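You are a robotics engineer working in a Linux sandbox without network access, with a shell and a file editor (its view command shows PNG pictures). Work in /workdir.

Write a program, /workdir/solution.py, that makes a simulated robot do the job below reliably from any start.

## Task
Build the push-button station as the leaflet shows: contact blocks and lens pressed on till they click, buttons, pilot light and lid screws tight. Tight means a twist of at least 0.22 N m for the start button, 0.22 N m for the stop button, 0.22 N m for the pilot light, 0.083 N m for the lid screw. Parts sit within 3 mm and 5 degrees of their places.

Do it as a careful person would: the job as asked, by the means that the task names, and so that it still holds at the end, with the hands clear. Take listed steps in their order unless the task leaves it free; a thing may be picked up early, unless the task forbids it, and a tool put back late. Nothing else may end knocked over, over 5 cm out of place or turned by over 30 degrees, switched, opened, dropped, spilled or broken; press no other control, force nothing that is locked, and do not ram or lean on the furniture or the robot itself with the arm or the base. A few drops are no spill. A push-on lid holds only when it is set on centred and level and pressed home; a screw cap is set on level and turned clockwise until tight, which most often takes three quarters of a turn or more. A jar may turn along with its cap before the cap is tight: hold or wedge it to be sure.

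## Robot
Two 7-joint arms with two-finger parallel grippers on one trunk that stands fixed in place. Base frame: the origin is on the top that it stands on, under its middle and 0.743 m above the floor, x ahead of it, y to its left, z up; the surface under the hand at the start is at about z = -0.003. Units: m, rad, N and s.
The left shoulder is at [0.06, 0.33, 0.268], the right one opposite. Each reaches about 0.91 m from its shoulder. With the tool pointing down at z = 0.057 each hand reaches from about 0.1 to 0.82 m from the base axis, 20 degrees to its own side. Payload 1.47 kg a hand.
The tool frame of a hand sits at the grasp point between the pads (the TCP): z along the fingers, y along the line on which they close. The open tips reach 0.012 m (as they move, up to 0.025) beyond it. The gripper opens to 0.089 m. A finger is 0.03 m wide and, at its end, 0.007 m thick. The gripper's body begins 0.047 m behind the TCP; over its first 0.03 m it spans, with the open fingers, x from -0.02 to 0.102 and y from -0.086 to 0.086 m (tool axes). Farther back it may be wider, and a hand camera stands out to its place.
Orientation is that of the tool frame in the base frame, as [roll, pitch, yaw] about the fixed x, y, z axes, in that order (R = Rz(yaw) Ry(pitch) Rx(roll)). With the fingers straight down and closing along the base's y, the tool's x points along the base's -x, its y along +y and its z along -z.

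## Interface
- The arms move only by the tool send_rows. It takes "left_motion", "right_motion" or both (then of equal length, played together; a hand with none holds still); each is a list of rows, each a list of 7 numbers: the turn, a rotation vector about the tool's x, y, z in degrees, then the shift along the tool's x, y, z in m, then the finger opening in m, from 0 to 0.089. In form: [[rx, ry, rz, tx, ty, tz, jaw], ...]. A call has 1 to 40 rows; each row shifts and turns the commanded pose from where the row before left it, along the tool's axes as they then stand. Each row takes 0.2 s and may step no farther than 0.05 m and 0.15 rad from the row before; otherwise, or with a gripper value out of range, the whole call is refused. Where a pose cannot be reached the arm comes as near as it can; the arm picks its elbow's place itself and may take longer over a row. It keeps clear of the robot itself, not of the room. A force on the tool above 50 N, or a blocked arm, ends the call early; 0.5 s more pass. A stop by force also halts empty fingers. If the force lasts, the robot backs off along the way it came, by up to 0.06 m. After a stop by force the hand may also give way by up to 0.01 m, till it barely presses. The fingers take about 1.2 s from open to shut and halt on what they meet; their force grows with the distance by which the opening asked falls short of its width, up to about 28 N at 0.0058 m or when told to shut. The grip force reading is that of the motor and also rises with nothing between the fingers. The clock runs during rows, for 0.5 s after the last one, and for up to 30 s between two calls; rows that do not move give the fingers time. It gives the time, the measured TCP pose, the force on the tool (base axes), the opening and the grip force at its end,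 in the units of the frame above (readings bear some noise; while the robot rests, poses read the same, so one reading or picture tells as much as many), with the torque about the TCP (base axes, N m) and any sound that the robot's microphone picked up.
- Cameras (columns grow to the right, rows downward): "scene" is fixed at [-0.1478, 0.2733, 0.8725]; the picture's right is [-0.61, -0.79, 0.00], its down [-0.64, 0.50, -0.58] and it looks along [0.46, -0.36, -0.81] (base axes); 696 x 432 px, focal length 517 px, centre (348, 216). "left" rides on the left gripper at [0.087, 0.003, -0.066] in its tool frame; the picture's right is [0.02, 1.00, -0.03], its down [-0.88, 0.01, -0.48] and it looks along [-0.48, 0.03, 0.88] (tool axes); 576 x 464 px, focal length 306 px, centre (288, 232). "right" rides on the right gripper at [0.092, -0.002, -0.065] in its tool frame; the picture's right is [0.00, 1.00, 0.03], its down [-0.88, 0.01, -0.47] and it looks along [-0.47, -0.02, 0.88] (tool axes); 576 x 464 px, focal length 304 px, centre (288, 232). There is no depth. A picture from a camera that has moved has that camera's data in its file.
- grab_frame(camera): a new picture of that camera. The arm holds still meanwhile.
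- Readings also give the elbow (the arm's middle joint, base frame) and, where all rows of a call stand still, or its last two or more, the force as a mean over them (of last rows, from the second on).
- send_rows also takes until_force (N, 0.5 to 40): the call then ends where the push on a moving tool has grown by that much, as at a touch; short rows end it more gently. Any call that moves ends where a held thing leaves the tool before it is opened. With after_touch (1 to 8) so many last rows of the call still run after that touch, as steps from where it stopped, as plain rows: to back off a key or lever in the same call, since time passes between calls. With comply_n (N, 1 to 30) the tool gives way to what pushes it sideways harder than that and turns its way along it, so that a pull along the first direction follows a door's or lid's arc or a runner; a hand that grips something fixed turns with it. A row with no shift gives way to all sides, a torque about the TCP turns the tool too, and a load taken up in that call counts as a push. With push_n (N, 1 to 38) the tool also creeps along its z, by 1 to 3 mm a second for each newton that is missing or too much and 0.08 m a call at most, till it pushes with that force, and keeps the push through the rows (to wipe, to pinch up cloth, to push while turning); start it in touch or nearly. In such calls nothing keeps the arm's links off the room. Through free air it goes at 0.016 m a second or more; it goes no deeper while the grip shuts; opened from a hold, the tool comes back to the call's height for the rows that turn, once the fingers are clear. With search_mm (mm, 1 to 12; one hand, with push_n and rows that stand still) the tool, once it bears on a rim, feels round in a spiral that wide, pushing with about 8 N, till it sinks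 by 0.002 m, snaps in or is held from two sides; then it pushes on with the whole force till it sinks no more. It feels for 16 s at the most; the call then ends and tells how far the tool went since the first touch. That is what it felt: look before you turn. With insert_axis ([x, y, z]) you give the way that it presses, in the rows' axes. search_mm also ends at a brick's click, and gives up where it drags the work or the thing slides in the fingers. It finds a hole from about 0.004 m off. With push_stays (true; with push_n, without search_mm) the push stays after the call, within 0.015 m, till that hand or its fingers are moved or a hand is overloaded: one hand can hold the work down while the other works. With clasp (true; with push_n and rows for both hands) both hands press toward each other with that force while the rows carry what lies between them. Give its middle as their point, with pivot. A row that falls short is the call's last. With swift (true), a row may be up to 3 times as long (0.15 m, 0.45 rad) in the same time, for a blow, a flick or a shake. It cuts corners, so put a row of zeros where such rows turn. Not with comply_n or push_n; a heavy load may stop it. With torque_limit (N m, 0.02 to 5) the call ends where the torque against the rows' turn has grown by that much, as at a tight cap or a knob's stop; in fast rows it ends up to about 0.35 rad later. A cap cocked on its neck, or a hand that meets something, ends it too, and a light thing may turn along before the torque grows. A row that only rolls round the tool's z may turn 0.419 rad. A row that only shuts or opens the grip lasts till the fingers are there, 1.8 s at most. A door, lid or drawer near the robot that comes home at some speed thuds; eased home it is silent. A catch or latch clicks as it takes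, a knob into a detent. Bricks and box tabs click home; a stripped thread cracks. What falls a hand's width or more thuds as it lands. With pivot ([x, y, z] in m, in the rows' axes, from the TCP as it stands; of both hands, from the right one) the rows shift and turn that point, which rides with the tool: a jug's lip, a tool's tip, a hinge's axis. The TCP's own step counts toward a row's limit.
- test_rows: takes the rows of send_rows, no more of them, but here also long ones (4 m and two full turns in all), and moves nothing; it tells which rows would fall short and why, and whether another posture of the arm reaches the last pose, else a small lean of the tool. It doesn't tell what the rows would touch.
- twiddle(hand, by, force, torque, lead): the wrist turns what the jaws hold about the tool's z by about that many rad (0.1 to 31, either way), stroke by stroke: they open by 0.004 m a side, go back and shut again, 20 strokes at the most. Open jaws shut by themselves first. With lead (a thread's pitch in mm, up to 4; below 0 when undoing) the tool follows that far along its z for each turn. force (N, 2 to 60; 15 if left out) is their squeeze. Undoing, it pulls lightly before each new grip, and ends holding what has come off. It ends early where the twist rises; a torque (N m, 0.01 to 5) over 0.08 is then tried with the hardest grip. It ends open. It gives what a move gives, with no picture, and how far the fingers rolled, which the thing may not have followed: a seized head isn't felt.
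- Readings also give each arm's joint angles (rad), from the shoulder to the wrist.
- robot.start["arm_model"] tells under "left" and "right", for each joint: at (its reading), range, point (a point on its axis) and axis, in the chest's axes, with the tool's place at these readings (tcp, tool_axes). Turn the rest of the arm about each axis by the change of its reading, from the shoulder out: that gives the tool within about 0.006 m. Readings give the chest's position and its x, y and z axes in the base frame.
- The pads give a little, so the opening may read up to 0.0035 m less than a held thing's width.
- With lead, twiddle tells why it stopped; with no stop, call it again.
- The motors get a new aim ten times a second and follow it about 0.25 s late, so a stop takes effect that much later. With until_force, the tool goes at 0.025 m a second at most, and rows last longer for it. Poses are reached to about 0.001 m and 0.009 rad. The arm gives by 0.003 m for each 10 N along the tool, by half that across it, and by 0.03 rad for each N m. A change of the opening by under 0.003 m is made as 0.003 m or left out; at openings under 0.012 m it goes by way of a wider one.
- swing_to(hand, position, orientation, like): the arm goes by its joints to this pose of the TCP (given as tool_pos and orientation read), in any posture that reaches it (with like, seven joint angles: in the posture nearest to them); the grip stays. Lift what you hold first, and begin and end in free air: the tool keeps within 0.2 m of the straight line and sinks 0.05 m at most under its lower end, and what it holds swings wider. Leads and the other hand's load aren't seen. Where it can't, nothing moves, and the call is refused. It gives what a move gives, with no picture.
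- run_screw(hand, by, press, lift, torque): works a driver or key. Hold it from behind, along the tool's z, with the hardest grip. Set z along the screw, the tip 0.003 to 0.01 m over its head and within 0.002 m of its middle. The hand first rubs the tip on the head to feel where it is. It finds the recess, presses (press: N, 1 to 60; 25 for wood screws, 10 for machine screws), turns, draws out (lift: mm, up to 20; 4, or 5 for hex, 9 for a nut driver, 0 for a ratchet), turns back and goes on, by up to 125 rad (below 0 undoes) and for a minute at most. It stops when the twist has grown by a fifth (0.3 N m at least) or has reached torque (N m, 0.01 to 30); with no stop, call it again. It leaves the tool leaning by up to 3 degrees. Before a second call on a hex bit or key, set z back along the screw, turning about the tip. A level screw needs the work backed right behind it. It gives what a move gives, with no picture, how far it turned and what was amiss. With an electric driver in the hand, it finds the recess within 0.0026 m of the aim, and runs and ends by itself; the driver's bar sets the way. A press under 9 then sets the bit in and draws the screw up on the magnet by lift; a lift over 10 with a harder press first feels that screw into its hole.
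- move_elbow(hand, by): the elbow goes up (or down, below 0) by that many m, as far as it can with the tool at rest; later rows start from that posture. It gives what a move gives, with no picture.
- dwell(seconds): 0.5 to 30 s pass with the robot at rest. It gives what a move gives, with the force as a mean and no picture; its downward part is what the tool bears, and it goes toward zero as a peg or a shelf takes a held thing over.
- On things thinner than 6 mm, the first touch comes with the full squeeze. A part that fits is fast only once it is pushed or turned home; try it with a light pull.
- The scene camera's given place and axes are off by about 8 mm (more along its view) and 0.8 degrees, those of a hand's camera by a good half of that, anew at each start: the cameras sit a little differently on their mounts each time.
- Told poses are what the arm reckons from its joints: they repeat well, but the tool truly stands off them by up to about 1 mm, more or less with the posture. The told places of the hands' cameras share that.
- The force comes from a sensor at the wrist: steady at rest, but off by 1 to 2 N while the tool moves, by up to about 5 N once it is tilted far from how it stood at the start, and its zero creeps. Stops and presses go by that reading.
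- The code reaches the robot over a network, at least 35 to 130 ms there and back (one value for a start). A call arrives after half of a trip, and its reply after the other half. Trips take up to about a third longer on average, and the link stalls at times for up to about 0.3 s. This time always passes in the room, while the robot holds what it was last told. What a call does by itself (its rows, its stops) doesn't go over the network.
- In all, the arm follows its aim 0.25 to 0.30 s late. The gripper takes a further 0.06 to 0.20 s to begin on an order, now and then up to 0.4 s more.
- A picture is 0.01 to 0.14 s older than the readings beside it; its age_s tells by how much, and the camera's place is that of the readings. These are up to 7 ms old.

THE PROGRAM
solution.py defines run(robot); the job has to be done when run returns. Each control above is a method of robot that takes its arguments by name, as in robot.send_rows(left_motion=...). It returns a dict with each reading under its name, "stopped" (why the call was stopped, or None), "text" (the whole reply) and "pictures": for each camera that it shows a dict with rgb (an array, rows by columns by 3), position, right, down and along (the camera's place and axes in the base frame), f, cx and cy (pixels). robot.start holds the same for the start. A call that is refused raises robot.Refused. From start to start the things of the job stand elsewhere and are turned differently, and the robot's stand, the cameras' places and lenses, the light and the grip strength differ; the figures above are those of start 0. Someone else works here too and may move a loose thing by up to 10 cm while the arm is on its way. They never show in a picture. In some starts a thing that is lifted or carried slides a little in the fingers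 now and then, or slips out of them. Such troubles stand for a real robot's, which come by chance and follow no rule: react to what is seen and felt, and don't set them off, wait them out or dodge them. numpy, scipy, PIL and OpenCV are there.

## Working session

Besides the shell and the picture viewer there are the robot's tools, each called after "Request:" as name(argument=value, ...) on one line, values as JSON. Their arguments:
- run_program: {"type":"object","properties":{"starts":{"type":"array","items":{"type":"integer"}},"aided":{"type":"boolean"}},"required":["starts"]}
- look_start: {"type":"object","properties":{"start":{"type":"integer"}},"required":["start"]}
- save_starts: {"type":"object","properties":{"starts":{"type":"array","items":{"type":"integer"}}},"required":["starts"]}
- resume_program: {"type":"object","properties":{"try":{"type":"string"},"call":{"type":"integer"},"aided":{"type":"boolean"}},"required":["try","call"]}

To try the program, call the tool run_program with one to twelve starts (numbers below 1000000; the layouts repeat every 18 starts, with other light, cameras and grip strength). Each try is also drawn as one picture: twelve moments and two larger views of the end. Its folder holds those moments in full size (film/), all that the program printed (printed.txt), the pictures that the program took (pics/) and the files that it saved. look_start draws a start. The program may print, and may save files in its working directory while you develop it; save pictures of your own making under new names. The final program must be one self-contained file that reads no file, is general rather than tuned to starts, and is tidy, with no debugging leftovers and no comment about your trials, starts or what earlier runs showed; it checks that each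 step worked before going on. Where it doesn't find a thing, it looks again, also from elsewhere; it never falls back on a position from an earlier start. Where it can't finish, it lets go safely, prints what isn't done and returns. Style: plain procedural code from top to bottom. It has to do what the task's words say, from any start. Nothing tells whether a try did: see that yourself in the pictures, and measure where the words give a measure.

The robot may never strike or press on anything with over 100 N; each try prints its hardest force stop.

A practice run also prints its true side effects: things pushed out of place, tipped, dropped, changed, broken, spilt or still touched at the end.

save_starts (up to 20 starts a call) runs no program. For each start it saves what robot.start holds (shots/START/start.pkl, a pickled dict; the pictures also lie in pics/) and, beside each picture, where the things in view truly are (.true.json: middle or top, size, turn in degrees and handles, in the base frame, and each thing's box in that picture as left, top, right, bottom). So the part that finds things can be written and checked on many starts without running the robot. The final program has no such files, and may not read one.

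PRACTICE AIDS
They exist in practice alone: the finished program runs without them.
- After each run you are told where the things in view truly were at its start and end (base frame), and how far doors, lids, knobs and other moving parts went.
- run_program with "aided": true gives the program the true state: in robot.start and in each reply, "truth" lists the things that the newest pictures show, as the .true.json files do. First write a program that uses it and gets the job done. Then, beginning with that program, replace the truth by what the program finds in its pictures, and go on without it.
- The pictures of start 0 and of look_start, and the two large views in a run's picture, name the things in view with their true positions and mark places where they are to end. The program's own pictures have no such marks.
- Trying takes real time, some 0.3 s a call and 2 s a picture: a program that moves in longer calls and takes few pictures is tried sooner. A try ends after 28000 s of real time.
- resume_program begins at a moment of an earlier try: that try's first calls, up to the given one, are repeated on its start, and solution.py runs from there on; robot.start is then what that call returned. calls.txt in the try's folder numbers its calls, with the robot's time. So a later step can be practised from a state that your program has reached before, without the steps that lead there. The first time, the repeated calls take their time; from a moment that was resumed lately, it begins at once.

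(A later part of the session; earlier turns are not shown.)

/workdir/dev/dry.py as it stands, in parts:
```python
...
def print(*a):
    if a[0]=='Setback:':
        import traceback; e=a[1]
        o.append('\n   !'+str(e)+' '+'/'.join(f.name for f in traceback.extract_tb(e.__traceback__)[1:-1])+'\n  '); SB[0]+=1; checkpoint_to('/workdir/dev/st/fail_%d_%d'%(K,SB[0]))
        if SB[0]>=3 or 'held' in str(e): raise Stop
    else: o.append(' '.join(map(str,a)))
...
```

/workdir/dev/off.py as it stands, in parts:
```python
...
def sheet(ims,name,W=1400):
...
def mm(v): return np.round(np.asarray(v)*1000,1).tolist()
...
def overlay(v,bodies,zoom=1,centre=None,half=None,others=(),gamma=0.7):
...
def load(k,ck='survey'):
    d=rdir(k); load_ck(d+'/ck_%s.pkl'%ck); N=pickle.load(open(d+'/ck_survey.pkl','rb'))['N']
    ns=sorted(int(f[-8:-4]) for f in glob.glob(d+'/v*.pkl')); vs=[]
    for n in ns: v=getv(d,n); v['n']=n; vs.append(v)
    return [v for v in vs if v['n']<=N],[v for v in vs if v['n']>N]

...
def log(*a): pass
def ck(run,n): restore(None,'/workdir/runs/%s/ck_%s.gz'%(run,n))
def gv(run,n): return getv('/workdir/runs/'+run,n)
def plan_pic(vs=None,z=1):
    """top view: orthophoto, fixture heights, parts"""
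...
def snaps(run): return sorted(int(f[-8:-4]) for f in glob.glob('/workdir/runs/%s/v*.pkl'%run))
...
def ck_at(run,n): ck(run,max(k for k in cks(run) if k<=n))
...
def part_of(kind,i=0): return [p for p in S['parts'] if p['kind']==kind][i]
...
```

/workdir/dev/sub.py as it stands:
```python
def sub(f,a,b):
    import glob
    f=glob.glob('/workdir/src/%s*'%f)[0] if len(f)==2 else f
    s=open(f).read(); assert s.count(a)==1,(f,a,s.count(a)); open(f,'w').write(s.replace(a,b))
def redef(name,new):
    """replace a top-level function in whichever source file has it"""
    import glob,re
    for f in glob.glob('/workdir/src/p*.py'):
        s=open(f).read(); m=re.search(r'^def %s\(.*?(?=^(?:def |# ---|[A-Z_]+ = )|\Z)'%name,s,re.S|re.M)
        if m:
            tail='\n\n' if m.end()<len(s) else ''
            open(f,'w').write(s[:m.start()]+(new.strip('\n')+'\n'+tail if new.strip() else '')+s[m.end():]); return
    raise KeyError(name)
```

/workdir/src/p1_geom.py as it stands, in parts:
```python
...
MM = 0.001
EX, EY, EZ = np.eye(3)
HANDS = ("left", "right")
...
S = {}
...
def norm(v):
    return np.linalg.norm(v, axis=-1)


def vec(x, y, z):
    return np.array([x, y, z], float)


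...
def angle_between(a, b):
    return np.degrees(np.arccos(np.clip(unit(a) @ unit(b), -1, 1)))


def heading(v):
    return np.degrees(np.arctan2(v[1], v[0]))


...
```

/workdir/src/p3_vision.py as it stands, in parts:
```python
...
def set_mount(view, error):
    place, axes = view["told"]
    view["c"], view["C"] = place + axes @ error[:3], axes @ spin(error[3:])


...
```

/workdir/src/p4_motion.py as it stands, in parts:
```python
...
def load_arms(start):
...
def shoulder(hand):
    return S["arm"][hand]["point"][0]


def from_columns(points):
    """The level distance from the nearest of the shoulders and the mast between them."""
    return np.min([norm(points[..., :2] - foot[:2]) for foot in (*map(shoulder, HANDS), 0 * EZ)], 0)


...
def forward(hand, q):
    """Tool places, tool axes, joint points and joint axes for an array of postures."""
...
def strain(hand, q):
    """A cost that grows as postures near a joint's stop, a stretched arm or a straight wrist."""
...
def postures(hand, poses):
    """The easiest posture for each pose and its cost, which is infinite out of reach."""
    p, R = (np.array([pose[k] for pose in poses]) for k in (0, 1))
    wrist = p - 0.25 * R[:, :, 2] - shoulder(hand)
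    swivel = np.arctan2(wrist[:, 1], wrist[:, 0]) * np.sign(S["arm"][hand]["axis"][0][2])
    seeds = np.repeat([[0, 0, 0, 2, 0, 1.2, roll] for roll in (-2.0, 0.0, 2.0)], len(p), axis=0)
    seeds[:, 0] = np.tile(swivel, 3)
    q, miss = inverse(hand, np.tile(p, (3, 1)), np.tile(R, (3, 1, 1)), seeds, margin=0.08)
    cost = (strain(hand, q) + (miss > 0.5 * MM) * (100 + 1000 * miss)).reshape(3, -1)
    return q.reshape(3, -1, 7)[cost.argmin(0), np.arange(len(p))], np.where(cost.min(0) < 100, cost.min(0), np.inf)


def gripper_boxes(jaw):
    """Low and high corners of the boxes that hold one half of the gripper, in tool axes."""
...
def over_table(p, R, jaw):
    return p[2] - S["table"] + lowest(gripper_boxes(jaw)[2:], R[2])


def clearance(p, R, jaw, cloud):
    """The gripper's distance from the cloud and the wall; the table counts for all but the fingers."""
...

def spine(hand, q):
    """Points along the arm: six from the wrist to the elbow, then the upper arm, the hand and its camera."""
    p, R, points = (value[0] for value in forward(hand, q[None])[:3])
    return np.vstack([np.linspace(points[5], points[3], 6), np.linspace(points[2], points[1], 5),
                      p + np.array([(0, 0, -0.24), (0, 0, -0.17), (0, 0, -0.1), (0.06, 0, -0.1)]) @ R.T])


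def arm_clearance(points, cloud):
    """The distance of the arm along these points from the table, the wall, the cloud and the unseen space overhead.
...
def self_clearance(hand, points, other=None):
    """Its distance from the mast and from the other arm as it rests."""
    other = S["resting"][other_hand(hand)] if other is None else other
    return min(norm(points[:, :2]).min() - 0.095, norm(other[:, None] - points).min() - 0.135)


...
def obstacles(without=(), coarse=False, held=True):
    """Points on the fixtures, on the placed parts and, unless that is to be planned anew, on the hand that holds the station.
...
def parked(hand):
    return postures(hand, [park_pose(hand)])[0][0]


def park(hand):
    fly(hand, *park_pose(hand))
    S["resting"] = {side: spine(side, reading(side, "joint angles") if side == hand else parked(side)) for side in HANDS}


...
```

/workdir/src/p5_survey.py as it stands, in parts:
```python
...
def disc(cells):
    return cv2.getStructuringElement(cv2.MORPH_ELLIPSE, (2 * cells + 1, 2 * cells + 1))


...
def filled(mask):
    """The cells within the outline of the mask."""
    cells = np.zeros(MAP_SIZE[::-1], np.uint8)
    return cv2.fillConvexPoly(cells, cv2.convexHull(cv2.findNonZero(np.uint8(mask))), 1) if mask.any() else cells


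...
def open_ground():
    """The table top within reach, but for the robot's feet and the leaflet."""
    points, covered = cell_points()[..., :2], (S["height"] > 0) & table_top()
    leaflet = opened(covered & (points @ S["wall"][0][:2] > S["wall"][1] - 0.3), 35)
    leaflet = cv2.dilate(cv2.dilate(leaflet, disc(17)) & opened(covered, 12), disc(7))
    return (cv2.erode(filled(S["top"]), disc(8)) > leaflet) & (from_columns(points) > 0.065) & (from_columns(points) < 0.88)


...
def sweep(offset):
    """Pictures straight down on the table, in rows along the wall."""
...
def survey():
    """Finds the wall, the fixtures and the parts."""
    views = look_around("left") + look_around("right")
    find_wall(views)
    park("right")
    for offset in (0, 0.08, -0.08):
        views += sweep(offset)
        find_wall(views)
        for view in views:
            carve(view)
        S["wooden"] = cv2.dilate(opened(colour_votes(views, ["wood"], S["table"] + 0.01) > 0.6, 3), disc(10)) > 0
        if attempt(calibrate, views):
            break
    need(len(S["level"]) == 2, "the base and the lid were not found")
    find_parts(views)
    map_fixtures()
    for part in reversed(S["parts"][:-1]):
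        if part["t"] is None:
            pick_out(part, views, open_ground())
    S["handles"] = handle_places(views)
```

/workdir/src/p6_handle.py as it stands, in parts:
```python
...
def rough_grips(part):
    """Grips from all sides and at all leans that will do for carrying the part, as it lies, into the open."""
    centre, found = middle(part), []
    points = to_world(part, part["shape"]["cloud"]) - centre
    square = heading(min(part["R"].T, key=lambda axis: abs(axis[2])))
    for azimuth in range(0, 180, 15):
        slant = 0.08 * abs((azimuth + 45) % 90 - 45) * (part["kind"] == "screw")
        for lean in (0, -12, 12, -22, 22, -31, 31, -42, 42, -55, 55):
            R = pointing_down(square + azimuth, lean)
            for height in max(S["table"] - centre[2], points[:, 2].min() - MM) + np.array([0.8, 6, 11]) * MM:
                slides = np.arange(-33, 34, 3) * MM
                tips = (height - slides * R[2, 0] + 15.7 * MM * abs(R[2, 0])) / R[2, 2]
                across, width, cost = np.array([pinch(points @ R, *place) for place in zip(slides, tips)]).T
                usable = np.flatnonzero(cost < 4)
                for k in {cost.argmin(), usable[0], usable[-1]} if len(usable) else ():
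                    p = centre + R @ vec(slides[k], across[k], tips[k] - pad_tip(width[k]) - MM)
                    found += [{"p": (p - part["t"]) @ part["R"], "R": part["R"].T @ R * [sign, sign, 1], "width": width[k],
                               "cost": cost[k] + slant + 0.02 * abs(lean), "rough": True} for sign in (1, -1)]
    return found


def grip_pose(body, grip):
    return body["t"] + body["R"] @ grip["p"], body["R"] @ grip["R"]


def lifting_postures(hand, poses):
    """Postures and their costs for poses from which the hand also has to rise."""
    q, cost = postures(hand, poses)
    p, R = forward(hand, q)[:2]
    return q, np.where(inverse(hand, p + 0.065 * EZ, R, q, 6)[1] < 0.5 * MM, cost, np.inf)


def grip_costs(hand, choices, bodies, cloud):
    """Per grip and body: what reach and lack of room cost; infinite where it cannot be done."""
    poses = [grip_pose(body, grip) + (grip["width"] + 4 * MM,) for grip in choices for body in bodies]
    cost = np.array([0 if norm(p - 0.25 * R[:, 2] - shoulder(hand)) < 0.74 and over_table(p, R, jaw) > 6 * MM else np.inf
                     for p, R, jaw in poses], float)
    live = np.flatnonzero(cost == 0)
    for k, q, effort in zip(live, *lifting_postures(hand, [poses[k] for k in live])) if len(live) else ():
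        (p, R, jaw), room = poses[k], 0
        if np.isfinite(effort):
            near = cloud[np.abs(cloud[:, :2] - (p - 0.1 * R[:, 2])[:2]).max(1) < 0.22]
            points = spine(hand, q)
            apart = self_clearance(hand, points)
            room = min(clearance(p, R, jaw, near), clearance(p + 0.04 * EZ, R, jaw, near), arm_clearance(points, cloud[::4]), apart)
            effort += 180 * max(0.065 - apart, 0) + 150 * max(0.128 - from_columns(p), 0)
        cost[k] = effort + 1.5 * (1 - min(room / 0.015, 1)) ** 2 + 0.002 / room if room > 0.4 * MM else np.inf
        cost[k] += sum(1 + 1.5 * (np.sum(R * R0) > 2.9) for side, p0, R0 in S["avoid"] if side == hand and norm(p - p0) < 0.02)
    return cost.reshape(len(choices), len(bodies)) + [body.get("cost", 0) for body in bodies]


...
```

```bash
cd /workdir && export OMP_NUM_THREADS=1 OPENBLAS_NUM_THREADS=1 && cat > dev/y2.py <<'EOF'
exec(open('/workdir/dev/off.py').read())
import re
ck('055_start99',1041)
ev=[];ok=[]
for f in sorted(glob.glob('/workdir/runs/0[45]*/log.txt')):
    st=f[:-7]+'start.pkl'
    if not os.path.exists(st): continue
    try: load_arms(pickle.load(open(st,'rb')))
    except Exception: continue
    for l in open(f):
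        m=re.match(r'(\d+) \S+ (send_rows|swing_to) ([lr]) .*? w (\S+) .*?q (\[.*?\])(.*)',l)
        if not m: continue
        q=np.array(eval(m[5])); h='left' if m[3]=='l' else 'right'
        if q[3]<2.5: continue
        p,R,pts,ax=(v[0] for v in forward(h,q[None]))
        sh=shoulder(h); P=np.array([vec(*sh[:2],z) for z in (0.03,0.09,0.15,0.21,0.27)]+[pts[1]+ax[1]*k for k in (-.06,.06)])
        L=(P-p)@R; L[:,1]=abs(L[:,1]); B=gripper_boxes(float(m[4]))
        D=np.array([norm(np.maximum(np.maximum(lo-L,L-hi),0)) for lo,hi in B])
        e=(f.split('/')[3],int(m[1]),h[0],q,np.int32(p*1000).tolist(),np.int32(D.min(0)*1000),D.argmin(0))
        (ev if "robot's body" in m[6] else ok).append(e)
last=None
for e in ev:
    if last is None or np.abs(e[3]-last).max()>0.1: print(*e[:3],e[3].tolist(),*e[4:])
    last=e[3]
for k in (1,2,3,5,6):
  print('OK',k)
  ok.sort(key=lambda e:e[5][k]); last=None;c=0
  for e in ok:
    if last is None or np.abs(e[3]-last).max()>0.1: print(*e[:3],e[3].tolist(),*e[4:]); c+=1
    last=e[3]
    if c>3: break
EOF
python3 dev/y2.py | cut -c1-200
```

```text
046_start35 476 l [0.24, -0.68, 0.17, 2.98, 0.06, 1.35, -0.1] [163, 294, 104] [102  82 101 100 120 120 133] [0 0 0 6 6 6 6]
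046_start37 423 l [0.86, -0.68, 0.01, 2.98, 0.06, 1.37, 0.08] [118, 241, 107] [100  77  95  96 115 121 127] [0 0 0 6 6 6 5]
046_start40 493 r [0.56, -0.71, 0.41, 3.16, 0.42, 0.71, 0.72] [195, -187, 55] [156 133 126 127 137 165 130] [3 5 5 5 7 5 7]
047_start39 103 l [1.65, -0.03, -1.34, 2.78, 0.4, 1.47, -2.88] [104, 213, 99] [ 90  70  68  96 123 156  99] [0 1 2 3 4 4 4]
050_start8 270 r [-2.05, -0.49, 0.25, 3.08, 1.26, 0.67, -2.19] [59, -591, 67] [185 165 150 154 153 143 166] [5 5 5 5 7 7 7]
051_start8 127 r [-1.68, -0.69, -0.79, 3.16, 0.5, 0.56, -1.99] [13, -566, 78] [170 150 141 146 155 118 186] [5 5 5 5 7 7 5]
052_start53 498 l [0.24, -0.66, 0.17, 2.98, 0.06, 1.35, -0.1] [159, 294, 102] [ 99  79  99  99 120 120 133] [0 0 0 6 6 6 6]
052_start55 532 l [0.93, -0.61, -0.06, 3.0, 0.03, 1.28, 0.09] [118, 239, 89] [ 92  80 103 100 126 134 134] [0 0 2 6 6 6 6]
052_start55 535 l [2.11, -1.94, -1.41, 2.86, -0.96, 2.2, 1.32] [120, 244, 83] [ 87  79 101 100 127 176  81] [0 0 6 6 6 6 6]
052_start63 965 r [-0.29, -0.4, 0.05, 2.88, -0.2, 1.38, 2.91] [149, -402, 103] [100  75  87  69  91  86 125] [0 0 2 4 4 4 4]
052_start63 969 r [-0.3, -0.34, 0.05, 2.94, -0.21, 1.25, 2.96] [140, -399, 74] [ 85  81  65  67  98  99 126] [0 0 4 4 4 4 4]
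052_start63 973 r [-1.3, -0.62, 1.22, 2.93, 0.32, 1.22, 2.49] [143, -399, 62] [ 83  84  63  74 107 142  80] [0 2 4 4 4 4 4]
053_start76 674 r [1.27, -0.94, -0.89, 3.16, -0.83, 0.49, 3.0] [222, -107, 110] [183 161 140 135 131 118 167] [4 4 4 4 7 7 7]
053_start83 444 r [0.99, -0.88, 0.44, 3.16, 0.44, 0.87, 1.65] [118, -147, 74] [158 132 123 123 131 150 132] [3 3 5 5 5 5 5]
053_start86 388 r [-0.08, -1.34, -1.03, 3.16, -1.6, 1.05, -1.94] [257, -544, 128] [193 160 133 129 112  87 153] [4 4 4 4 7 7 7]
054_start93 256 l [-1.02, -0.23, 0.43, 3.05, 1.16, 1.32, -2.78] [265, 245, 88] [136 114 114 122 143 110 179] [5 5 5 5 5 5 7]
054_start94 377 l [-0.63, -0.62, 0.59, 3.08, 0.83, 1.51, -2.9] [144, 212, 89] [106  76  75  80 102  59 145] [3 3 3 5 5 4 5]
054_start99 1003 r [-0.96, -0.63, -0.02, 3.0, 0.07, 1.31, 0.12] [132, -405, 93] [ 90  74  96  96 121 130 128] [0 0 2 6 6 5 6]
054_start99 1043 r [-1.54, -0.2, -0.08, 2.85, 0.34, 1.42, -2.89] [136, -416, 99] [ 94  77  75  90 107 145  84] [0 1 2 4 4 5 4]
054_start99 1055 r [-1.03, -0.64, -0.02, 2.99, 0.11, 1.32, 0.17] [136, -409, 98] [ 95  76  95  99 121 128 128] [0 0 2 6 6 5 6]
054_start99 1065 r [-1.56, -0.22, -0.09, 2.86, 0.34, 1.41, -2.88] [134, -419, 98] [ 94  78  76  90 107 144  85] [0 1 2 4 4 5 4]
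054_start99 1077 r [-1.04, -0.64, -0.02, 2.99, 0.11, 1.33, 0.18] [135, -408, 99] [ 93  73  92  97 119 126 126] [0 0 2 6 6 5 6]
054_start99 1087 r [-1.56, -0.2, -0.08, 2.85, 0.34, 1.42, -2.89] [134, -417, 99] [ 94  77  75  90 107 145  84] [0 1 2 4 4 5 4]
054_start99 1099 r [-1.06, -0.65, -0.01, 2.99, 0.12, 1.33, 0.18] [136, -410, 100] [ 95  75  92  98 120 127 126] [0 0 2 6 6 5 6]
055_start99 1062 r [-1.2, -0.67, 0.34, 3.0, 0.22, 1.32, -0.35] [133, -407, 92] [ 94  82 103  98 122 146 114] [0 0 2 6 6 6 5]
055_start99 1082 r [-0.17, -0.18, -0.82, 2.89, -0.08, 1.11, -2.99] [131, -409, 41] [ 76  80  60  88 128  99 160] [0 4 4 4 4 4 4]
OK 1
055_start99 1077 r [-0.13, -0.06, -0.82, 2.89, 0.01, 1.03, -3.07] [130, -407, 23] [ 75  69  63  99 139 109 172] [0 4 4 4 4 4 4]
053_start84 578 r [0.04, -0.24, -0.07, 3.02, 0.23, 0.88, -2.94] [183, -296, 21] [ 91  71  74  97 126 144 132] [0 4 4 4 4 4 4]
047_start42 575 r [1.14, -0.61, 0.09, 3.0, 0.16, 1.3, 0.11] [72, -224, 90] [ 88  72  95  98 123 135 125] [0 0 2 6 6 5 6]
053_start84 577 r [0.04, -0.27, -0.07, 3.02, 0.22, 0.91, -2.94] [182, -296, 27] [ 90  72  72  95 122 141 129] [0 4 4 4 4 4 4]
OK 2
055_start99 1081 r [-0.17, -0.18, -0.82, 2.89, -0.08, 1.11, -2.99] [131, -409, 41] [ 76  80  60  88 128  99 160] [0 4 4 4 4 4 4]
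055_start99 1076 r [-0.31, -0.08, -0.64, 2.89, 0.01, 1.05, -3.07] [132, -407, 28] [ 75  72  62  96 136 114 164] [0 4 4 4 4 4 4]
052_start63 971 r [-1.3, -0.65, 1.22, 2.93, 0.34, 1.24, 2.47] [142, -399, 65] [ 83  84  62  72 105 140  79] [0 2 4 4 4 4 4]
055_start99 1077 r [-0.13, -0.06, -0.82, 2.89, 0.01, 1.03, -3.07] [130, -407, 23] [ 75  69  63  99 139 109 172] [0 4 4 4 4 4 4]
OK 3
055_start99 1072 r [-0.52, -0.36, -0.45, 2.86, -0.06, 1.34, -2.97] [134, -408, 91] [ 94  77  75  63  95  88 116] [0 0 4 4 4 4 4]
052_start63 967 r [-0.29, -0.4, 0.05, 2.88, -0.2, 1.38, 2.91] [149, -402, 103] [107  85  89  69  91  86 125] [0 0 4 4 4 4 4]
047_start39 104 l [1.38, -0.45, -1.14, 2.79, 0.19, 1.56, -2.51] [103, 212, 151] [128  85  69  70 102 135  77] [0 0 1 2 3 4 3]
052_start63 971 r [-1.3, -0.65, 1.22, 2.93, 0.34, 1.24, 2.47] [142, -399, 65] [ 83  84  62  72 105 140  79] [0 2 4 4 4 4 4]
OK 5
053_start74 1305 r [1.46, -0.95, 0.1, 2.91, -0.19, 1.59, 2.58] [120, -221, 174] [159 119  97  83  80  46  99] [0 0 0 3 5 4 5]
054_start96 486 r [0.44, -0.92, 0.03, 2.92, -0.24, 1.55, 2.6] [191, -332, 166] [162 126 105  87  86  53 109] [0 0 2 3 5 4 5]
052_start55 524 l [0.06, -0.56, -0.02, 2.8, 0.25, 1.61, -2.83] [164, 262, 162] [149 113  94  96  82  60 122] [0 0 0 2 4 4 5]
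047_start51 577 l [0.89, -0.85, -0.04, 2.81, 0.21, 1.62, -2.65] [101, 198, 193] [180 136 107  97  89  61 115] [0 0 0 2 4 4 5]
OK 6
052_start68 332 l [2.17, -0.05, -1.93, 3.14, -0.76, -0.58, 3.04] [288, 122, 55] [171 151 150 119 104 164  44] [4 4 7 7 7 7 7]
046_start48 991 r [-0.17, -0.9, -0.03, 2.89, 0.21, 1.57, -2.68] [186, -299, 172] [165 125 106  93  80 107  48] [0 0 0 4 4 5 4]
046_start40 143 l [2.33, -0.33, -1.33, 2.94, -2.52, 0.4, -0.82] [159, 49, 24] [143 133 126  97  98 152  50] [4 4 7 7 7 7 7]
046_start48 974 r [-0.36, -1.14, -0.0, 2.88, 0.15, 1.6, -2.46] [197, -341, 202] [191 148 120  98  81 104  52] [0 0 0 3 5 5 4]
```

```bash
cd /workdir && for r in runs/*_start{32,50,68,86,104,122}; do [ -f $r/log.txt ] || continue; echo $r; grep -n -A16 -E "take [a-z]+ block [0-9.]+ [a-z]+ \[[0-9]{1,2}\.[0-9], 2[0-9][0-9]" $r/log.txt | grep -E "take|Setback|g 2[0-9]\.|g 3[0-9]\." | sed -E 's/ F \[.*\] T \[[^]]*\]//' | cut -c1-190 | head -12; done; grep -h -A22 -E "take screw .* w 1[78]\." runs/0[45]*/log.txt | grep -E "take screw|Setback" | cut -c1-130 | uniq | head -30
```

```text
runs/045_start32
353:   # take red block 5.8 left [30.1, 226.9, 0.1] grip [-24.0, 28.4, 16.8] w 33.6 lean 31 31 to [353.7, 375.8, 0.3]
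363-268 551.0/1176 send_rows l 1 {} [52.9, 209.8, 23.8] w 0.0336 g 27.9 q [1.16, -0.32, 0.08, 3.08, 0.37, 0.9, 0.22]
364-269 552.2/1177 send_rows l 3 {} [52.4, 210.6, 73.6] w 0.0336 g 27.9 q [1.12, -0.59, 0.08, 3.05, 0.3, 1.19, 0.29]
365-270 553.0/1178 send_rows l 1 {} [57.9, 201.4, 84.8] w 0.0336 g 28.3 q [1.11, -0.58, 0.08, 3.01, 0.29, 1.23, 0.29]
366-271 556.0/1181 swing_to l 0 {'position': [0.387, 0.37, 0.084]} [386.7, 369.5, 84.3] w 0.0336 g 27.9 q [-0.16, 0.19, -0.02, 2.24, 0.09, 1.24, 0.11]
367-272 557.6/1183 send_rows l 1 {} [386.7, 369.5, 64.0] w 0.0336 g 27.6 q [-0.16, 0.24, -0.02, 2.26, 0.09, 1.18, 0.11]
runs/047_start50
322:   # take red block 5.33 left [31.0, 226.4, 2.6] grip [-28.4, -0.5, 29.1] w 38.6 lean 31 31 to [342.2, 353.7, 2.3]
325-!! Setback: the left arm did not get through
330:   # take red block 5.5 left [31.0, 226.4, 0.9] grip [-23.6, 28.2, 16.8] w 33.7 lean 31 31 to [353.7, 377.8, 0.6]
340-244 559.4/1042 send_rows l 1 {} [53.1, 209.9, 23.7] w 0.0335 g 27.7 q [1.12, -0.31, 0.13, 3.07, 0.39, 0.9, 0.2]
341-245 560.7/1043 send_rows l 3 {} [52.7, 210.5, 73.9] w 0.0335 g 28.5 q [1.09, -0.59, 0.12, 3.05, 0.32, 1.2, 0.26]
342-246 561.6/1044 send_rows l 1 {} [58.1, 200.7, 84.9] w 0.0335 g 27.3 q [1.08, -0.58, 0.12, 3.0, 0.31, 1.23, 0.27]
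343-247 563.9/1047 swing_to l 0 {'position': [0.386, 0.371, 0.085]} [386.2, 371.9, 85.0] w 0.0335 g 27.9 q [-0.17, 0.19, -0.01, 2.25, 0.09, 1.24, 0.11]
344-248 564.8/1048 send_rows l 1 {} [385.8, 371.3, 64.4] w 0.0335 g 27.9 q [-0.17, 0.23, -0.01, 2.26, 0.09, 1.18, 0.1]
runs/048_start50
runs/052_start68
394:   # take red block 5.14 left [30.2, 227.3, 0.4] grip [-28.8, -0.6, 29.4] w 38.6 lean 31 31 to [342.2, 351.7, 0.5]
397-!! Setback: the left arm did not get through
406:   # take red block 5.95 left [30.0, 227.2, 0.4] grip [-24.0, 28.4, 16.8] w 33.6 lean 31 31 to [335.7, 453.8, 0.5]
414-309 609.7/808 send_rows l 1 {} [52.5, 210.3, 24.8] w 0.0336 g 28.6 q [1.21, -0.33, 0.03, 3.08, 0.34, 0.9, 0.23]
416-!! Setback: the red block slipped out of the fingers
627:   # take red block 6.08 right [35.8, 221.0, 0.5] grip [-21.6, 25.1, 13.2] w 35.8 lean 55 55 to [360.7, 433.6, 0.5]
639-476 941.9/1159 send_rows r 1 {} [59.0, 209.7, 21.5] w 0.036 g 26.4 q [1.17, 0.64, 0.11, 1.99, 1.26, 0.95, -2.5]
640-477 943.1/1160 send_rows r 3 {} [59.1, 209.3, 71.8] w 0.036 g 26.8 q [1.16, 0.52, 0.12, 2.03, 1.22, 0.99, -2.41]
641-478 944.5/1162 send_rows r 3 {} [114.2, 162.4, 144.2] w 0.0348 g 24.5 q [1.05, 0.3, 0.06, 2.12, 1.08, 1.16, -2.33]
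642-479 946.3/1163 swing_to r 0 {'position': [0.344, 0.41, 0.144]} [344.4, 410.6, 144.4] w 0.0348 g 24.0 q [1.04, 0.87, 0.18, 1.31, 1.22, 0.37, -1.64]
643-480 947.6/1164 send_rows r 3 {} [344.4, 410.2, 61.4] w 0.0348 g 24.4 q [0.99, 1.04, 0.28, 1.23, 1.32, 0.3, -1.85]
runs/053_start86
313:   # take red block 5.97 left [30.1, 227.1, 0.9] grip [-23.6, -3.2, 39.9] w 38.2 lean 31 31 to [342.2, 351.7, 1.0]
315-!! Setback: the left arm did not get through
323:   # take red block 6.97 left [30.1, 227.2, 0.9] grip [-24.0, 28.4, 16.8] w 33.6 lean 31 31 to [353.8, 375.8, 1.0]
331-237 495.4/695 send_rows l 1 {} [53.1, 210.4, 24.8] w 0.0336 g 28.7 q [1.2, -0.33, 0.03, 3.08, 0.35, 0.9, 0.23]
332-238 496.6/696 send_rows l 3 {} [52.9, 210.7, 74.9] w 0.0336 g 27.4 q [1.16, -0.6, 0.04, 3.05, 0.28, 1.19, 0.3]
333-239 497.4/697 send_rows l 1 {} [58.5, 201.7, 85.4] w 0.0336 g 27.8 q [1.15, -0.58, 0.04, 3.01, 0.26, 1.23, 0.3]
334-240 499.7/699 swing_to l 0 {'position': [0.386, 0.369, 0.085]} [386.4, 369.7, 85.0] w 0.0336 g 28.0 q [-0.18, 0.19, 0.0, 2.25, 0.09, 1.24, 0.11]
335-241 500.5/700 send_rows l 1 {} [386.8, 369.5, 65.2] w 0.0336 g 28.5 q [-0.17, 0.23, -0.0, 2.26, 0.09, 1.19, 0.11]
338-243 502.7/702 send_rows l 4 {'until_force': 7.0} [385.3, 368.9, 27.9] w 0.0336 g 27.7 q [-0.17, 0.32, -0.0, 2.27, 0.1, 1.09, 0.1]
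339-244 504.3/703 send_rows l 7 {'until_force': 4.0} [386.6, 369.4, 25.2] w 0.0336 g 28.0 q [-0.17, 0.33, -0.0, 2.27, 0.1, 1.08, 0.1] stopped in row 5 (left hand): TOUCH
runs/055_start122
504:   # take red block 5.53 left [30.6, 226.7, 2.8] grip [-23.8, -2.6, 36.5] w 38.3 lean 31 31 to [342.4, 351.7, 3.0]
505-!! Setback: the left arm did not get through
513:   # take red block 7.88 left [30.6, 226.9, 2.8] grip [-24.2, 28.6, 16.7] w 33.4 lean 31 31 to [353.8, 375.6, 3.0]
523-397 864.4/1203 send_rows l 1 {} [54.8, 207.0, 27.2] w 0.0 g 22.6 q [1.19, -0.32, 0.04, 3.06, 0.34, 0.91, 0.22]
524-!! Setback: the red block is not between the fingers
616:   # take red block 8.25 left [30.6, 228.5, 2.8] grip [-23.8, -2.6, 36.4] w 38.3 lean 31 31 to [342.5, 351.4, 3.0]
624-469 1025.3/1349 send_rows l 1 {} [13.5, 213.5, 27.8] w 0.0 g 21.7 q [2.18, -0.26, 0.03, 3.01, -0.2, 0.92, -0.16]
625-!! Setback: the red block is not between the fingers
651:   # take red block 8.13 right [44.8, 224.7, 2.8] grip [-22.1, 31.5, 16.7] w 33.4 lean 55 55 to [360.7, 437.2, 3.0]
661-498 1108.4/1424 send_rows r 1 {} [73.6, 213.5, 22.2] w 0.0336 g 28.2 q [1.16, 0.64, 0.1, 1.99, 1.3, 0.94, -2.5]
662-499 1109.7/1425 send_rows r 3 {} [73.5, 212.5, 72.1] w 0.0336 g 28.2 q [1.15, 0.51, 0.11, 2.04, 1.25, 0.97, -2.4]
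663-500 1111.2/1426 send_rows r 3 {} [109.4, 149.0, 145.5] w 0.0336 g 28.4 q [1.05, 0.23, 0.06, 2.22, 1.13, 1.12, -2.34]
   # take screw 2.2 left [343.8, -312.0, 0.2] grip [-21.9, 12.0, 13.1] w 18.7 lean 0 0 to [464.9, -58.2, -1.3]
   # take screw 4.74 left [342.8, -314.9, 0.1] grip [-24.4, -7.0, 13.5] w 18.6 lean 12 12 to [398.4, 0.4, -1.5]
   # take screw 9.66 right [205.5, -33.9, 67.6] grip [-24.6, -2.6, 14.4] w 18.8 lean 22 22 to [329.2, -125.5, 1.5]
!! Setback: the fingers did not get to the screw
   # take screw 4.25 left [209.2, -34.8, 69.1] grip [-20.8, -9.0, 12.8] w 18.6 lean 0 0 to [384.4, 28.3, 1.5]
!! Setback: the fingers did not get to the screw
   # take screw 4.23 right [355.2, -46.5, -2.3] grip [-21.8, -9.0, 13.2] w 18.9 lean 0 0 to [432.7, 33.8, -3.7]
   # take screw 4.64 right [426.0, 39.7, -2.1] grip [-20.6, 0.0, 19.8] w 9.8 lean 0 0 to [420.0, -49.1, -3.7]
   # take screw 11.21 right [128.1, -402.1, -1.0] grip [-26.3, -2.0, 13.3] w 18.2 lean 31 31 to [357.7, -174.8, -2.5]
!! Setback: the right arm did not get through
   # take screw 13.71 right [128.1, -402.1, -1.0] grip [-26.3, -2.0, 13.3] w 18.2 lean 31 31 to [392.0, -13.8, -2.5]
!! Setback: the right arm did not get through
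   # take screw 16.0 right [128.7, -402.4, -1.0] grip [-26.3, -2.0, 13.3] w 18.2 lean 31 31 to [392.0, -13.7, -2.5]
!! Setback: the right arm did not get through
   # take screw 18.69 right [128.2, -402.4, -1.0] grip [-26.3, -2.0, 13.3] w 18.2 lean 31 31 to [391.9, -14.0, -2.5]
!! Setback: the right arm did not get through
   # take screw 20.01 right [128.2, -402.6, -1.0] grip [-25.0, -6.9, 7.3] w 9.4 lean 55 55 to [384.5, -18.8, -2.5]
   # take screw 22.18 right [128.3, -402.6, -1.0] grip [-26.3, -2.0, 13.3] w 18.2 lean 31 31 to [391.8, -14.2, -2.5]
!! Setback: the right arm did not get through
   # take screw 24.01 right [128.5, -402.5, -1.0] grip [-25.0, -6.9, 7.3] w 9.4 lean 55 55 to [384.2, -18.8, -2.5]
   # take screw 25.8 right [128.5, -402.2, -1.0] grip [-26.4, -2.0, 13.3] w 18.2 lean 31 31 to [391.8, -14.2, -2.5]
!! Setback: the right arm did not get through
   # take screw 27.33 right [128.4, -402.5, -1.0] grip [-25.0, -6.9, 7.3] w 9.4 lean 55 55 to [384.3, -18.8, -2.5]
   # take screw 29.21 right [128.4, -402.8, -1.0] grip [-26.4, -2.0, 13.3] w 18.2 lean 31 31 to [391.7, -14.4, -2.5]
!! Setback: the right arm did not get through
   # take screw 11.26 right [128.3, -402.5, -1.3] grip [-26.3, -2.0, 13.3] w 18.2 lean 31 31 to [381.8, -100.3, -2.8]
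!! Setback: the fingers did not get to the screw
   # take screw 10.83 right [128.7, -402.1, 0.2] grip [-25.3, -1.4, 13.4] w 18.2 lean 31 31 to [379.1, -103.2, -2.8]
!! Setback: the right arm did not get through
   # take screw 13.67 right [128.8, -402.3, 0.2] grip [-24.8, -6.6, 13.4] w 18.3 lean 42 42 to [402.5, -196.7, -2.8]
```

```bash
cd /workdir && export OMP_NUM_THREADS=1 OPENBLAS_NUM_THREADS=1 && cat > /tmp/e1.py <<'EOF'
exec(open('dev/sub.py').read())
sub('p5','''    """The table top within reach, but for the robot's feet and the leaflet."""''','''    """The table top within reach and not behind the robot, but for its feet and the leaflet."""''')
sub('p5','''    return (cv2.erode(filled(S["top"]), disc(8)) > leaflet) & (from_columns(points) > 0.065) & (from_columns(points) < 0.88)
''','''    in_reach = (from_columns(points) > 0.065) & (from_columns(points) < 0.88) & (points[..., 0] > -0.05)
    return (cv2.erode(filled(S["top"]), disc(8)) > leaflet) & in_reach
''')
sub('p5','''    park("right")
    for offset in (0, 0.08, -0.08):
        views += sweep(offset)
''','''    park("right")
    mounts, table = S["mount"], S["table"]
    for offset in (0, 0.08, -0.08):
        S.update(mount=dict(mounts), table=table, level={})
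        for view in views:
            set_mount(view, mounts[view["hand"]])
        views += sweep(offset)
''')
sub('p4','''    """The easiest posture for each pose and its cost, which is infinite out of reach."""''','''    """The easiest posture for each pose and its cost, which is infinite out of reach and behind the robot."""''')
sub('p4','''    cost = (strain(hand, q) + (miss > 0.5 * MM) * (100 + 1000 * miss)).reshape(3, -1)
''','''    cost = (strain(hand, q) + (miss > 0.5 * MM) * (100 + 1000 * miss)).reshape(3, -1) + 100 * ((swivel > 1.7) | (swivel < -2.3))
''')
sub('p4','''def spine(hand, q):''','''def column_room(hand, p, R, jaw):
    """What the gripper has to spare over the distances that the robot keeps between its boxes and the shoulder's axis."""
    local = (shoulder(hand) - np.outer(np.arange(0.03, 0.16, 0.03), EZ) - p) @ R
    local[:, 1] = np.abs(local[:, 1])
    gaps = [norm(np.maximum(np.maximum(low - local, local - high), 0)).min() for low, high in gripper_boxes(jaw)]
    return min(gaps - np.array([70, 78, 78, 78, 70, 78, 102, 78]) * MM)


def spine(hand, q):''')
sub('p6','''            effort += 180 * max(0.065 - apart, 0) + 150 * max(0.128 - from_columns(p), 0)
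''','''            spare = min(column_room(hand, p + height * EZ, R, jaw + 0.01) for height in (0, 0.065))
            effort += 180 * max(0.065 - apart, 0) + 150 * max(0.128 - from_columns(p), 0) + 600 * max(-spare, 0)
''')
sub('p6','''        slant = 0.08 * abs((azimuth + 45) % 90 - 45) * (part["kind"] == "screw")
''','''        slant = (0.08 * abs((azimuth + 45) % 90 - 45) + 2 * (abs(azimuth - 90) > 45)) * (part["kind"] == "screw")
''')
EOF
python3 /tmp/e1.py && cat > dev/y3.py <<'EOF'
exec(open('/workdir/dev/off.py').read())
run,n,kind,i=sys.argv[1],int(sys.argv[2]),sys.argv[3],int(sys.argv[4])
ck_at(run,n); S['avoid']=[]
part=part_of(kind,i); print(mm(part['t']),part['R'][:,2].round(2))
cloud=obstacles([part]); G=rough_grips(part)
for hand in HANDS:
    S['resting']={s:spine(s,parked(s)) for s in HANDS}
    c=grip_costs(hand,G,[part],cloud)[:,0]+[g['cost'] for g in G]
    for k in np.argsort(c)[:10]:
        if not np.isfinite(c[k]): break
        g=G[k]; p,R=grip_pose(part,g); q=postures(hand,[(p,R)])[0][0]
        print(hand,round(c[k],1),round(g['cost'],1),'w',mm(g['width']),mm(p),'lean',round(angle_between(R[:,2],-EZ)),q.round(2).tolist(),[mm(column_room(hand,p+h*EZ,R,g['width']+.014)) for h in (0,.03,.065)],mm(clearance(p,R,g['width']+.004,cloud)))
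EOF
python3 dev/y3.py 055_start99 1057 screw 1; grep -A14 "take screw 13.8" runs/052_start63/log.txt | sed -E 's/ F \[.*\] T \[[^]]*\]//' | cut -c1-170
```

```text
[121.8, -407.4, -1.3] [0.8  0.57 0.17]
right 16.3 4.8 w 18.2 [129.8, -403.4, 25.9] lean 31 [-0.88, -0.31, 0.0, 3.06, 0.04, 0.94, 0.03] [-7.9, -7.9, -7.4] 4.1
right 17.3 6.6 w 17.8 [131.1, -406.7, 25.9] lean 31 [-1.01, -0.32, -0.0, 3.06, 0.12, 0.93, 0.1] [-8.4, -8.4, -7.9] 7.6
right 17.8 4.7 w 18.3 [132.8, -407.6, 25.5] lean 42 [0.33, -0.16, -1.29, 2.89, -0.13, 1.04, -2.97] [-8.1, -8.1, -7.4] 3.8
right 19.7 6.0 w 18.5 [129.7, -403.5, 25.9] lean 31 [-1.01, -0.33, -0.0, 3.07, 0.13, 0.93, 0.1] [-11.8, -11.8, -11.3] 5.5
right 20.3 6.5 w 9.4 [128.7, -410.0, 23.6] lean 55 [-2.28, 0.16, 0.66, 2.85, 0.27, 1.08, -2.97] [6.7, 4.6, -5.9] 0.8
right 21.2 6.1 w 18.3 [131.4, -408.4, 25.5] lean 42 [-0.0, -0.13, -1.09, 2.9, -0.0, 1.02, -2.97] [-12.9, -12.9, -12.1] 7.7
right 21.4 6.2 w 8.6 [143.2, -398.0, 25.5] lean 42 [-0.72, -0.11, 0.49, 2.95, -0.21, 1.0, 2.97] [-8.4, -8.4, -7.6] 0.8
right 21.9 8.4 w 7.2 [144.0, -400.8, 25.4] lean 42 [-1.31, -0.11, 0.94, 2.91, -0.09, 1.01, 2.97] [-9.8, -9.8, -9.0] 3.3
right 22.9 6.0 w 9.4 [130.6, -405.8, 25.5] lean 42 [-1.46, -0.18, -0.03, 3.03, 0.39, 0.99, -2.97] [-6.2, -9.7, -11.9] 1.3
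right 24.2 6.0 w 17.9 [127.5, -400.8, 25.9] lean 31 [-0.75, -0.33, 0.0, 3.07, -0.04, 0.94, -0.03] [-11.2, -11.2, -10.8] 0.5
   # take screw 13.8 right [129.2, -402.8, -0.9] grip [-20.8, -3.6, 31.9] w 8.6 lean 55 55 to [426.8, -211.4, -2.3]
977 1797.7/2558 send_rows r 3 {} [146.0, -395.0, 88.4] w 0.0128 g 0.1 q [-1.3, -0.6, 1.42, 2.82, 0.17, 1.36, 2.5]
978 1798.6/2559 send_rows r 1 {} [146.6, -395.0, 88.4] w 0.0128 g 0.0 q [-1.3, -0.6, 1.42, 2.83, 0.18, 1.36, 2.5]
979 snap right 2559
   # refit screw [-0.3, 0.3, -0.0] -0.4 0.44
980 1800.5/2560 send_rows r 1 {'until_force': 7} [146.9, -395.6, 68.3] w 0.0128 g 0.0 q [-1.45, -0.54, 1.58, 2.82, 0.18, 1.28, 2.54]
981 1802.8/2561 send_rows r 5 {'until_force': 7.0} [146.3, -395.2, 25.8] w 0.0128 g 0.0 q [-1.77, -0.56, 1.94, 2.8, 0.26, 1.13, 2.55]
982 1805.1/2563 send_rows r 7 {'until_force': 4.0} [147.2, -395.6, 21.9] w 0.0128 g 0.0 q [-1.78, -0.58, 1.96, 2.8, 0.28, 1.12, 2.54] stopped in row 7 (right hand): TOUCH
983 1806.0/2563 send_rows r 1 {} [147.2, -395.4, 21.9] w 0.0128 g 0.0 q [-1.79, -0.58, 1.97, 2.8, 0.27, 1.12, 2.54]
984 1807.3/2564 send_rows r 1 {} [146.3, -395.1, 21.9] w 0.0099 g 28.3 q [-1.79, -0.58, 1.97, 2.8, 0.28, 1.12, 2.54]
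985 1808.7/2566 send_rows r 3 {} [146.5, -394.9, 72.2] w 0.0099 g 27.9 q [-1.42, -0.54, 1.54, 2.82, 0.17, 1.3, 2.55]
986 1809.6/2566 send_rows r 1 {} [158.5, -399.9, 85.8] w 0.0099 g 27.3 q [-1.42, -0.55, 1.5, 2.78, 0.14, 1.35, 2.52]
987 1813.4/2570 swing_to r 0 {'position': [0.111, -0.63, 0.258]} [111.3, -630.5, 257.9] w 0.0096 g 28.0 q [-1.38, -0.46, -0.02, 2.37, -0.01, 1.38, 0.01]
988 1814.7/2571 send_rows r 2 {} [111.2, -630.4, 315.6] w 0.0096 g 27.8 q [-1.36, -0.47, -0.02, 2.21, -0.02, 1.54, 0.02]
989 1818.4/2575 swing_to r 0 {'position': [0.415, -0.187, 0.316]} [414.8, -186.2, 315.6] w 0.0096 g 28.0 q [0.82, -0.06, 0.06, 2.04, -0.78, 1.74, 2.24]
```

```bash
cd /workdir && export OMP_NUM_THREADS=1 OPENBLAS_NUM_THREADS=1 && cat > dev/y4.py <<'EOF'
exec(open('/workdir/dev/off.py').read())
run,n,kind,i=sys.argv[1],int(sys.argv[2]),sys.argv[3],int(sys.argv[4])
ck_at(run,n); S['avoid']=[]
part=part_of(kind,i); print(mm(part['t']),part['R'][:,2].round(2))
cloud=obstacles([part]); G=[g for g in rough_grips(part) if g['width']<.012]
S['resting']={s:spine(s,parked(s)) for s in HANDS}
G.sort(key=lambda g:g['cost'])
for g in G:
    p,R=grip_pose(part,g); j=g['width']+.004
    cl=clearance(p,R,j,cloud)
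    if cl<=-0.001 or over_table(p,R,j)<.006: continue
    out=[]
    for hand in HANDS:
        q,c=postures(hand,[(p,R)]); q=q[0]; sp=spine(hand,q)
        out+=[hand[0],round(c[0],1),round(lifting_postures(hand,[(p,R)])[1][0],1)]+([q.round(1).tolist(),mm(arm_clearance(sp,cloud)),mm(self_clearance(hand,sp))] if c[0]<99 else [])
    print(round(g['cost'],1),'w',mm(g['width']),mm(p),'lean',round(angle_between(R[:,2],-EZ)),round(heading(-R[:,2])),'cl',mm(cl),mm(column_room('right',p,R,j+.01)),*out)
vs=[gv(run,k) for k in snaps(run) if k<45]
for v in vs: set_mount(v,S['mount'][v['hand']])
sheet([plan_pic(vs,1),overlay(gv(run,1060),[part])],'a',1160)
EOF
python3 dev/y4.py 055_start99 1057 screw 1 | head -40
```

```text
[121.8, -407.4, -1.3] [0.8  0.57 0.17]
2.3 w 9.4 [137.6, -396.1, 25.5] lean 42 36 cl 0.0 -17.3 l 0.5 0.5 [1.2, 1.1, 0.1, 1.2, 0.8, 0.8, -1.8] 40.8 33.3 r 3.4 3.4 [0.0, -0.2, 0.0, 3.1, -0.4, 1.0, 3.0] 11.1 236.4
2.5 w 9.4 [140.8, -393.7, 25.5] lean 42 36 cl 0.0 -14.2 l 0.5 0.5 [1.2, 1.0, 0.1, 1.2, 0.8, 0.8, -1.8] 44.5 34.4 r 3.4 3.4 [0.0, -0.2, 0.0, 3.1, -0.4, 1.0, 3.0] 14.6 237.0
2.5 w 9.4 [143.3, -392.0, 23.6] lean 55 36 cl 0.0 5.0 l 0.6 0.6 [1.1, 1.1, 0.2, 1.2, 1.1, 0.9, -2.0] 77.0 52.0 r 2.4 2.4 [1.7, -0.9, -1.8, 2.8, -1.0, 1.7, -2.7] 85.0 240.4
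3.1 w 9.1 [139.0, -395.1, 23.6] lean 55 36 cl 0.0 0.5 l 0.6 0.6 [1.2, 1.1, 0.2, 1.2, 1.1, 0.9, -2.0] 74.3 49.8 r 2.5 2.5 [1.7, -0.8, -1.8, 2.8, -1.0, 1.6, -2.7] 79.7 240.4
3.5 w 8.1 [134.3, -398.5, 25.5] lean 42 36 cl -0.5 -20.3 l 0.5 0.5 [1.2, 1.1, 0.1, 1.2, 0.8, 0.8, -1.8] 37.1 32.2 r 4.6 4.6 [1.1, -0.5, -1.3, 3.0, -0.9, 1.3, -3.0] 25.4 240.4
3.6 w 9.6 [136.3, -397.8, 25.9] lean 31 21 cl 0.0 -17.2 l 0.8 0.8 [1.3, 1.2, 0.1, 0.8, 0.5, 1.1, -1.7] 22.3 26.6 r 4.3 4.3 [0.8, -1.0, -1.3, 3.1, -1.1, 1.5, -2.9] 16.5 240.4
3.8 w 9.6 [131.2, -402.1, 25.5] lean 42 -129 cl 0.0 -25.2 l inf inf r 4.9 4.9 [-2.7, -0.6, 1.3, 3.1, 1.0, 1.3, 3.0] -6.4 228.6
3.9 w 9.6 [138.3, -397.0, 25.5] lean 42 21 cl 0.0 -2.8 l 0.9 0.9 [1.2, 1.3, 0.1, 0.8, 0.7, 1.2, -1.8] 50.7 37.3 r 3.2 3.2 [-0.2, -0.2, 0.1, 3.0, -0.3, 1.0, 3.0] 29.1 225.9
4.1 w 9.6 [144.9, -394.6, 23.6] lean 55 21 cl 0.0 6.8 l 1.4 1.4 [1.1, 1.4, 0.1, 0.7, 0.9, 1.3, -2.0] 70.4 59.8 r 2.4 2.4 [1.6, -1.1, -1.8, 2.7, -1.0, 1.8, -2.5] 70.1 240.4
4.1 w 9.6 [133.0, -399.0, 25.9] lean 31 21 cl -1.0 -20.2 l 0.8 0.8 [1.3, 1.2, 0.1, 0.8, 0.5, 1.1, -1.7] 19.2 25.6 r 4.3 4.3 [0.8, -1.1, -1.4, 3.1, -1.2, 1.6, -2.8] 18.5 240.4
4.2 w 9.3 [139.6, -396.6, 25.9] lean 31 21 cl 0.0 -14.2 l 0.8 0.8 [1.3, 1.2, 0.1, 0.8, 0.5, 1.1, -1.7] 25.5 27.7 r 4.5 4.5 [0.7, -0.8, -1.2, 3.1, -1.0, 1.4, -2.9] 14.6 240.4
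4.2 w 9.6 [129.0, -404.8, 23.6] lean 55 -129 cl 0.0 -7.8 l inf inf r 3.7 3.7 [-2.7, 0.1, 0.9, 2.9, 0.4, 1.0, -3.0] 46.1 240.4
4.3 w 9.3 [142.1, -395.7, 25.5] lean 42 21 cl 0.0 -2.2 l 0.9 0.9 [1.2, 1.3, 0.1, 0.8, 0.7, 1.2, -1.8] 52.5 39.0 r 3.1 3.1 [-0.2, -0.1, 0.1, 3.0, -0.3, 1.0, 3.0] 32.8 226.0
4.6 w 9.5 [128.6, -405.3, 25.5] lean 42 -129 cl 0.0 -22.6 l inf inf r 4.9 4.9 [-2.7, -0.6, 1.3, 3.0, 0.9, 1.3, 3.0] -2.7 230.7
4.7 w 9.3 [140.0, -396.5, 23.6] lean 55 21 cl 0.0 4.5 l 1.4 1.4 [1.2, 1.4, 0.1, 0.7, 0.9, 1.3, -1.9] 68.1 57.1 r 2.4 2.4 [1.6, -1.0, -1.8, 2.7, -1.0, 1.8, -2.6] 73.4 240.4
5.0 w 9.5 [125.7, -408.9, 23.6] lean 55 -129 cl 0.0 -3.7 l inf inf r 3.4 3.4 [-2.7, 0.1, 0.9, 2.9, 0.3, 1.0, -3.0] 49.4 240.4
5.2 w 9.5 [132.4, -399.0, 25.5] lean 22 6 cl 0.0 -28.1 l inf inf r inf inf
5.3 w 8.5 [134.5, -398.5, 25.5] lean 42 21 cl 0.0 -4.0 l 0.9 0.9 [1.2, 1.3, 0.1, 0.8, 0.7, 1.2, -1.8] 48.9 35.6 r 3.3 3.3 [-0.2, -0.2, 0.1, 3.0, -0.4, 1.0, 3.0] 25.5 225.8
5.4 w 9.4 [132.5, -401.6, 25.9] lean 31 -114 cl 0.3 -23.7 l inf inf r 3.9 3.9 [-2.4, -1.3, 1.5, 3.1, 1.3, 1.9, -0.3] -13.8 189.6
5.4 w 9.4 [132.5, -401.6, 25.9] lean 31 -114 cl 0.3 -23.7 l inf inf r 4.5 4.5 [-2.4, -1.3, 1.5, 3.1, 1.3, 1.8, 2.8] -13.8 189.3
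5.6 w 8.9 [132.3, -402.1, 25.5] lean 42 -114 cl 0.0 -9.6 l inf inf r 3.3 3.3 [-1.5, -0.2, -0.0, 3.0, 0.4, 1.0, -3.0] 13.1 185.4
5.7 w 9.1 [139.2, -398.1, 25.5] lean 42 6 cl 0.0 -10.6 l inf inf r 3.1 3.1 [-0.7, -0.1, 0.4, 3.0, -0.2, 1.0, 3.0] 40.3 214.5
6.0 w 9.4 [130.6, -405.8, 25.5] lean 42 -114 cl 1.3 -6.2 l inf inf r 3.3 3.3 [-1.5, -0.2, -0.0, 3.0, 0.4, 1.0, -3.0] 16.7 188.9
6.1 w 8.9 [146.2, -397.6, 23.6] lean 55 6 cl 0.0 9.5 l inf inf r 2.5 2.5 [0.4, 0.2, -0.6, 2.8, -0.1, 1.1, 3.0] 82.7 232.3
6.1 w 8.8 [138.8, -398.3, 25.4] lean 22 6 cl 1.7 -24.2 l inf inf r inf inf
6.2 w 8.6 [143.2, -398.0, 25.5] lean 42 6 cl 0.8 -8.4 l inf inf r 3.1 3.1 [-0.7, -0.1, 0.5, 2.9, -0.2, 1.0, 3.0] 42.8 215.4
6.2 w 8.9 [130.9, -405.3, 23.6] lean 55 -114 cl 0.0 5.2 l inf inf r 3.0 3.0 [-2.3, 0.2, 0.7, 2.9, 0.3, 1.1, -3.0] 63.1 240.4
6.2 w 8.2 [149.0, -397.3, 24.1] lean 12 6 cl 3.0 -28.0 l inf inf r inf inf
6.2 w 8.5 [145.9, -397.7, 24.1] lean 12 6 cl -0.0 -29.6 l inf inf r inf inf
6.5 w 9.4 [128.7, -410.0, 23.6] lean 55 -114 cl 0.8 6.7 l inf inf r 2.9 2.9 [-2.3, 0.2, 0.7, 2.9, 0.3, 1.1, -3.0] 66.5 240.4
6.6 w 5.3 [123.7, -406.0, 25.8] lean 31 6 cl 2.0 -13.1 l inf inf r 4.2 4.2 [0.5, -0.8, -1.2, 3.1, -1.0, 1.4, -2.9] 13.0 240.4
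6.6 w 5.3 [123.7, -406.0, 25.8] lean 31 6 cl 1.5 -19.5 l inf inf r 3.1 3.1 [0.5, -0.8, -1.2, 3.1, -1.0, 1.4, 0.3] 13.0 240.4
6.8 w 10.2 [135.2, -399.1, 25.5] lean 42 6 cl 0.0 -11.8 l inf inf r 3.2 3.2 [-0.6, -0.1, 0.4, 3.0, -0.2, 1.0, 3.0] 38.0 213.9
7.0 w 10.2 [141.0, -398.5, 23.6] lean 55 6 cl 0.0 6.0 l inf inf r 2.5 2.5 [1.4, -1.1, -1.8, 2.7, -1.0, 1.8, -2.5] 42.2 240.4
7.9 w 7.7 [134.0, -397.4, 25.9] lean 31 -99 cl 0.5 -18.6 l inf inf r 3.1 3.1 [-2.2, -0.8, 1.2, 3.1, 1.0, 1.4, -0.3] -16.7 138.5
7.9 w 7.7 [134.0, -397.4, 25.9] lean 31 -99 cl 0.5 -13.2 l inf inf r 4.3 4.3 [-2.2, -0.8, 1.2, 3.1, 1.0, 1.4, 2.9] -16.6 138.2
8.1 w 7.2 [141.3, -400.3, 25.9] lean 31 -9 cl -0.4 -27.2 l inf inf r 3.6 3.6 [-0.5, -0.3, 0.1, 3.1, -0.1, 0.9, 3.0] 12.2 188.5
8.2 w 7.7 [133.4, -401.5, 25.4] lean 42 -99 cl 0.3 -7.8 l inf inf r 3.2 3.2 [-1.1, -0.1, -0.2, 3.0, 0.3, 1.0, -3.0] 33.7 200.6
8.4 w 7.2 [144.0, -400.8, 25.4] lean 42 -9 cl 3.3 -9.8 l inf inf r 3.3 3.3 [-1.3, -0.1, 0.9, 2.9, -0.1, 1.0, 3.0] 51.5 209.1
```

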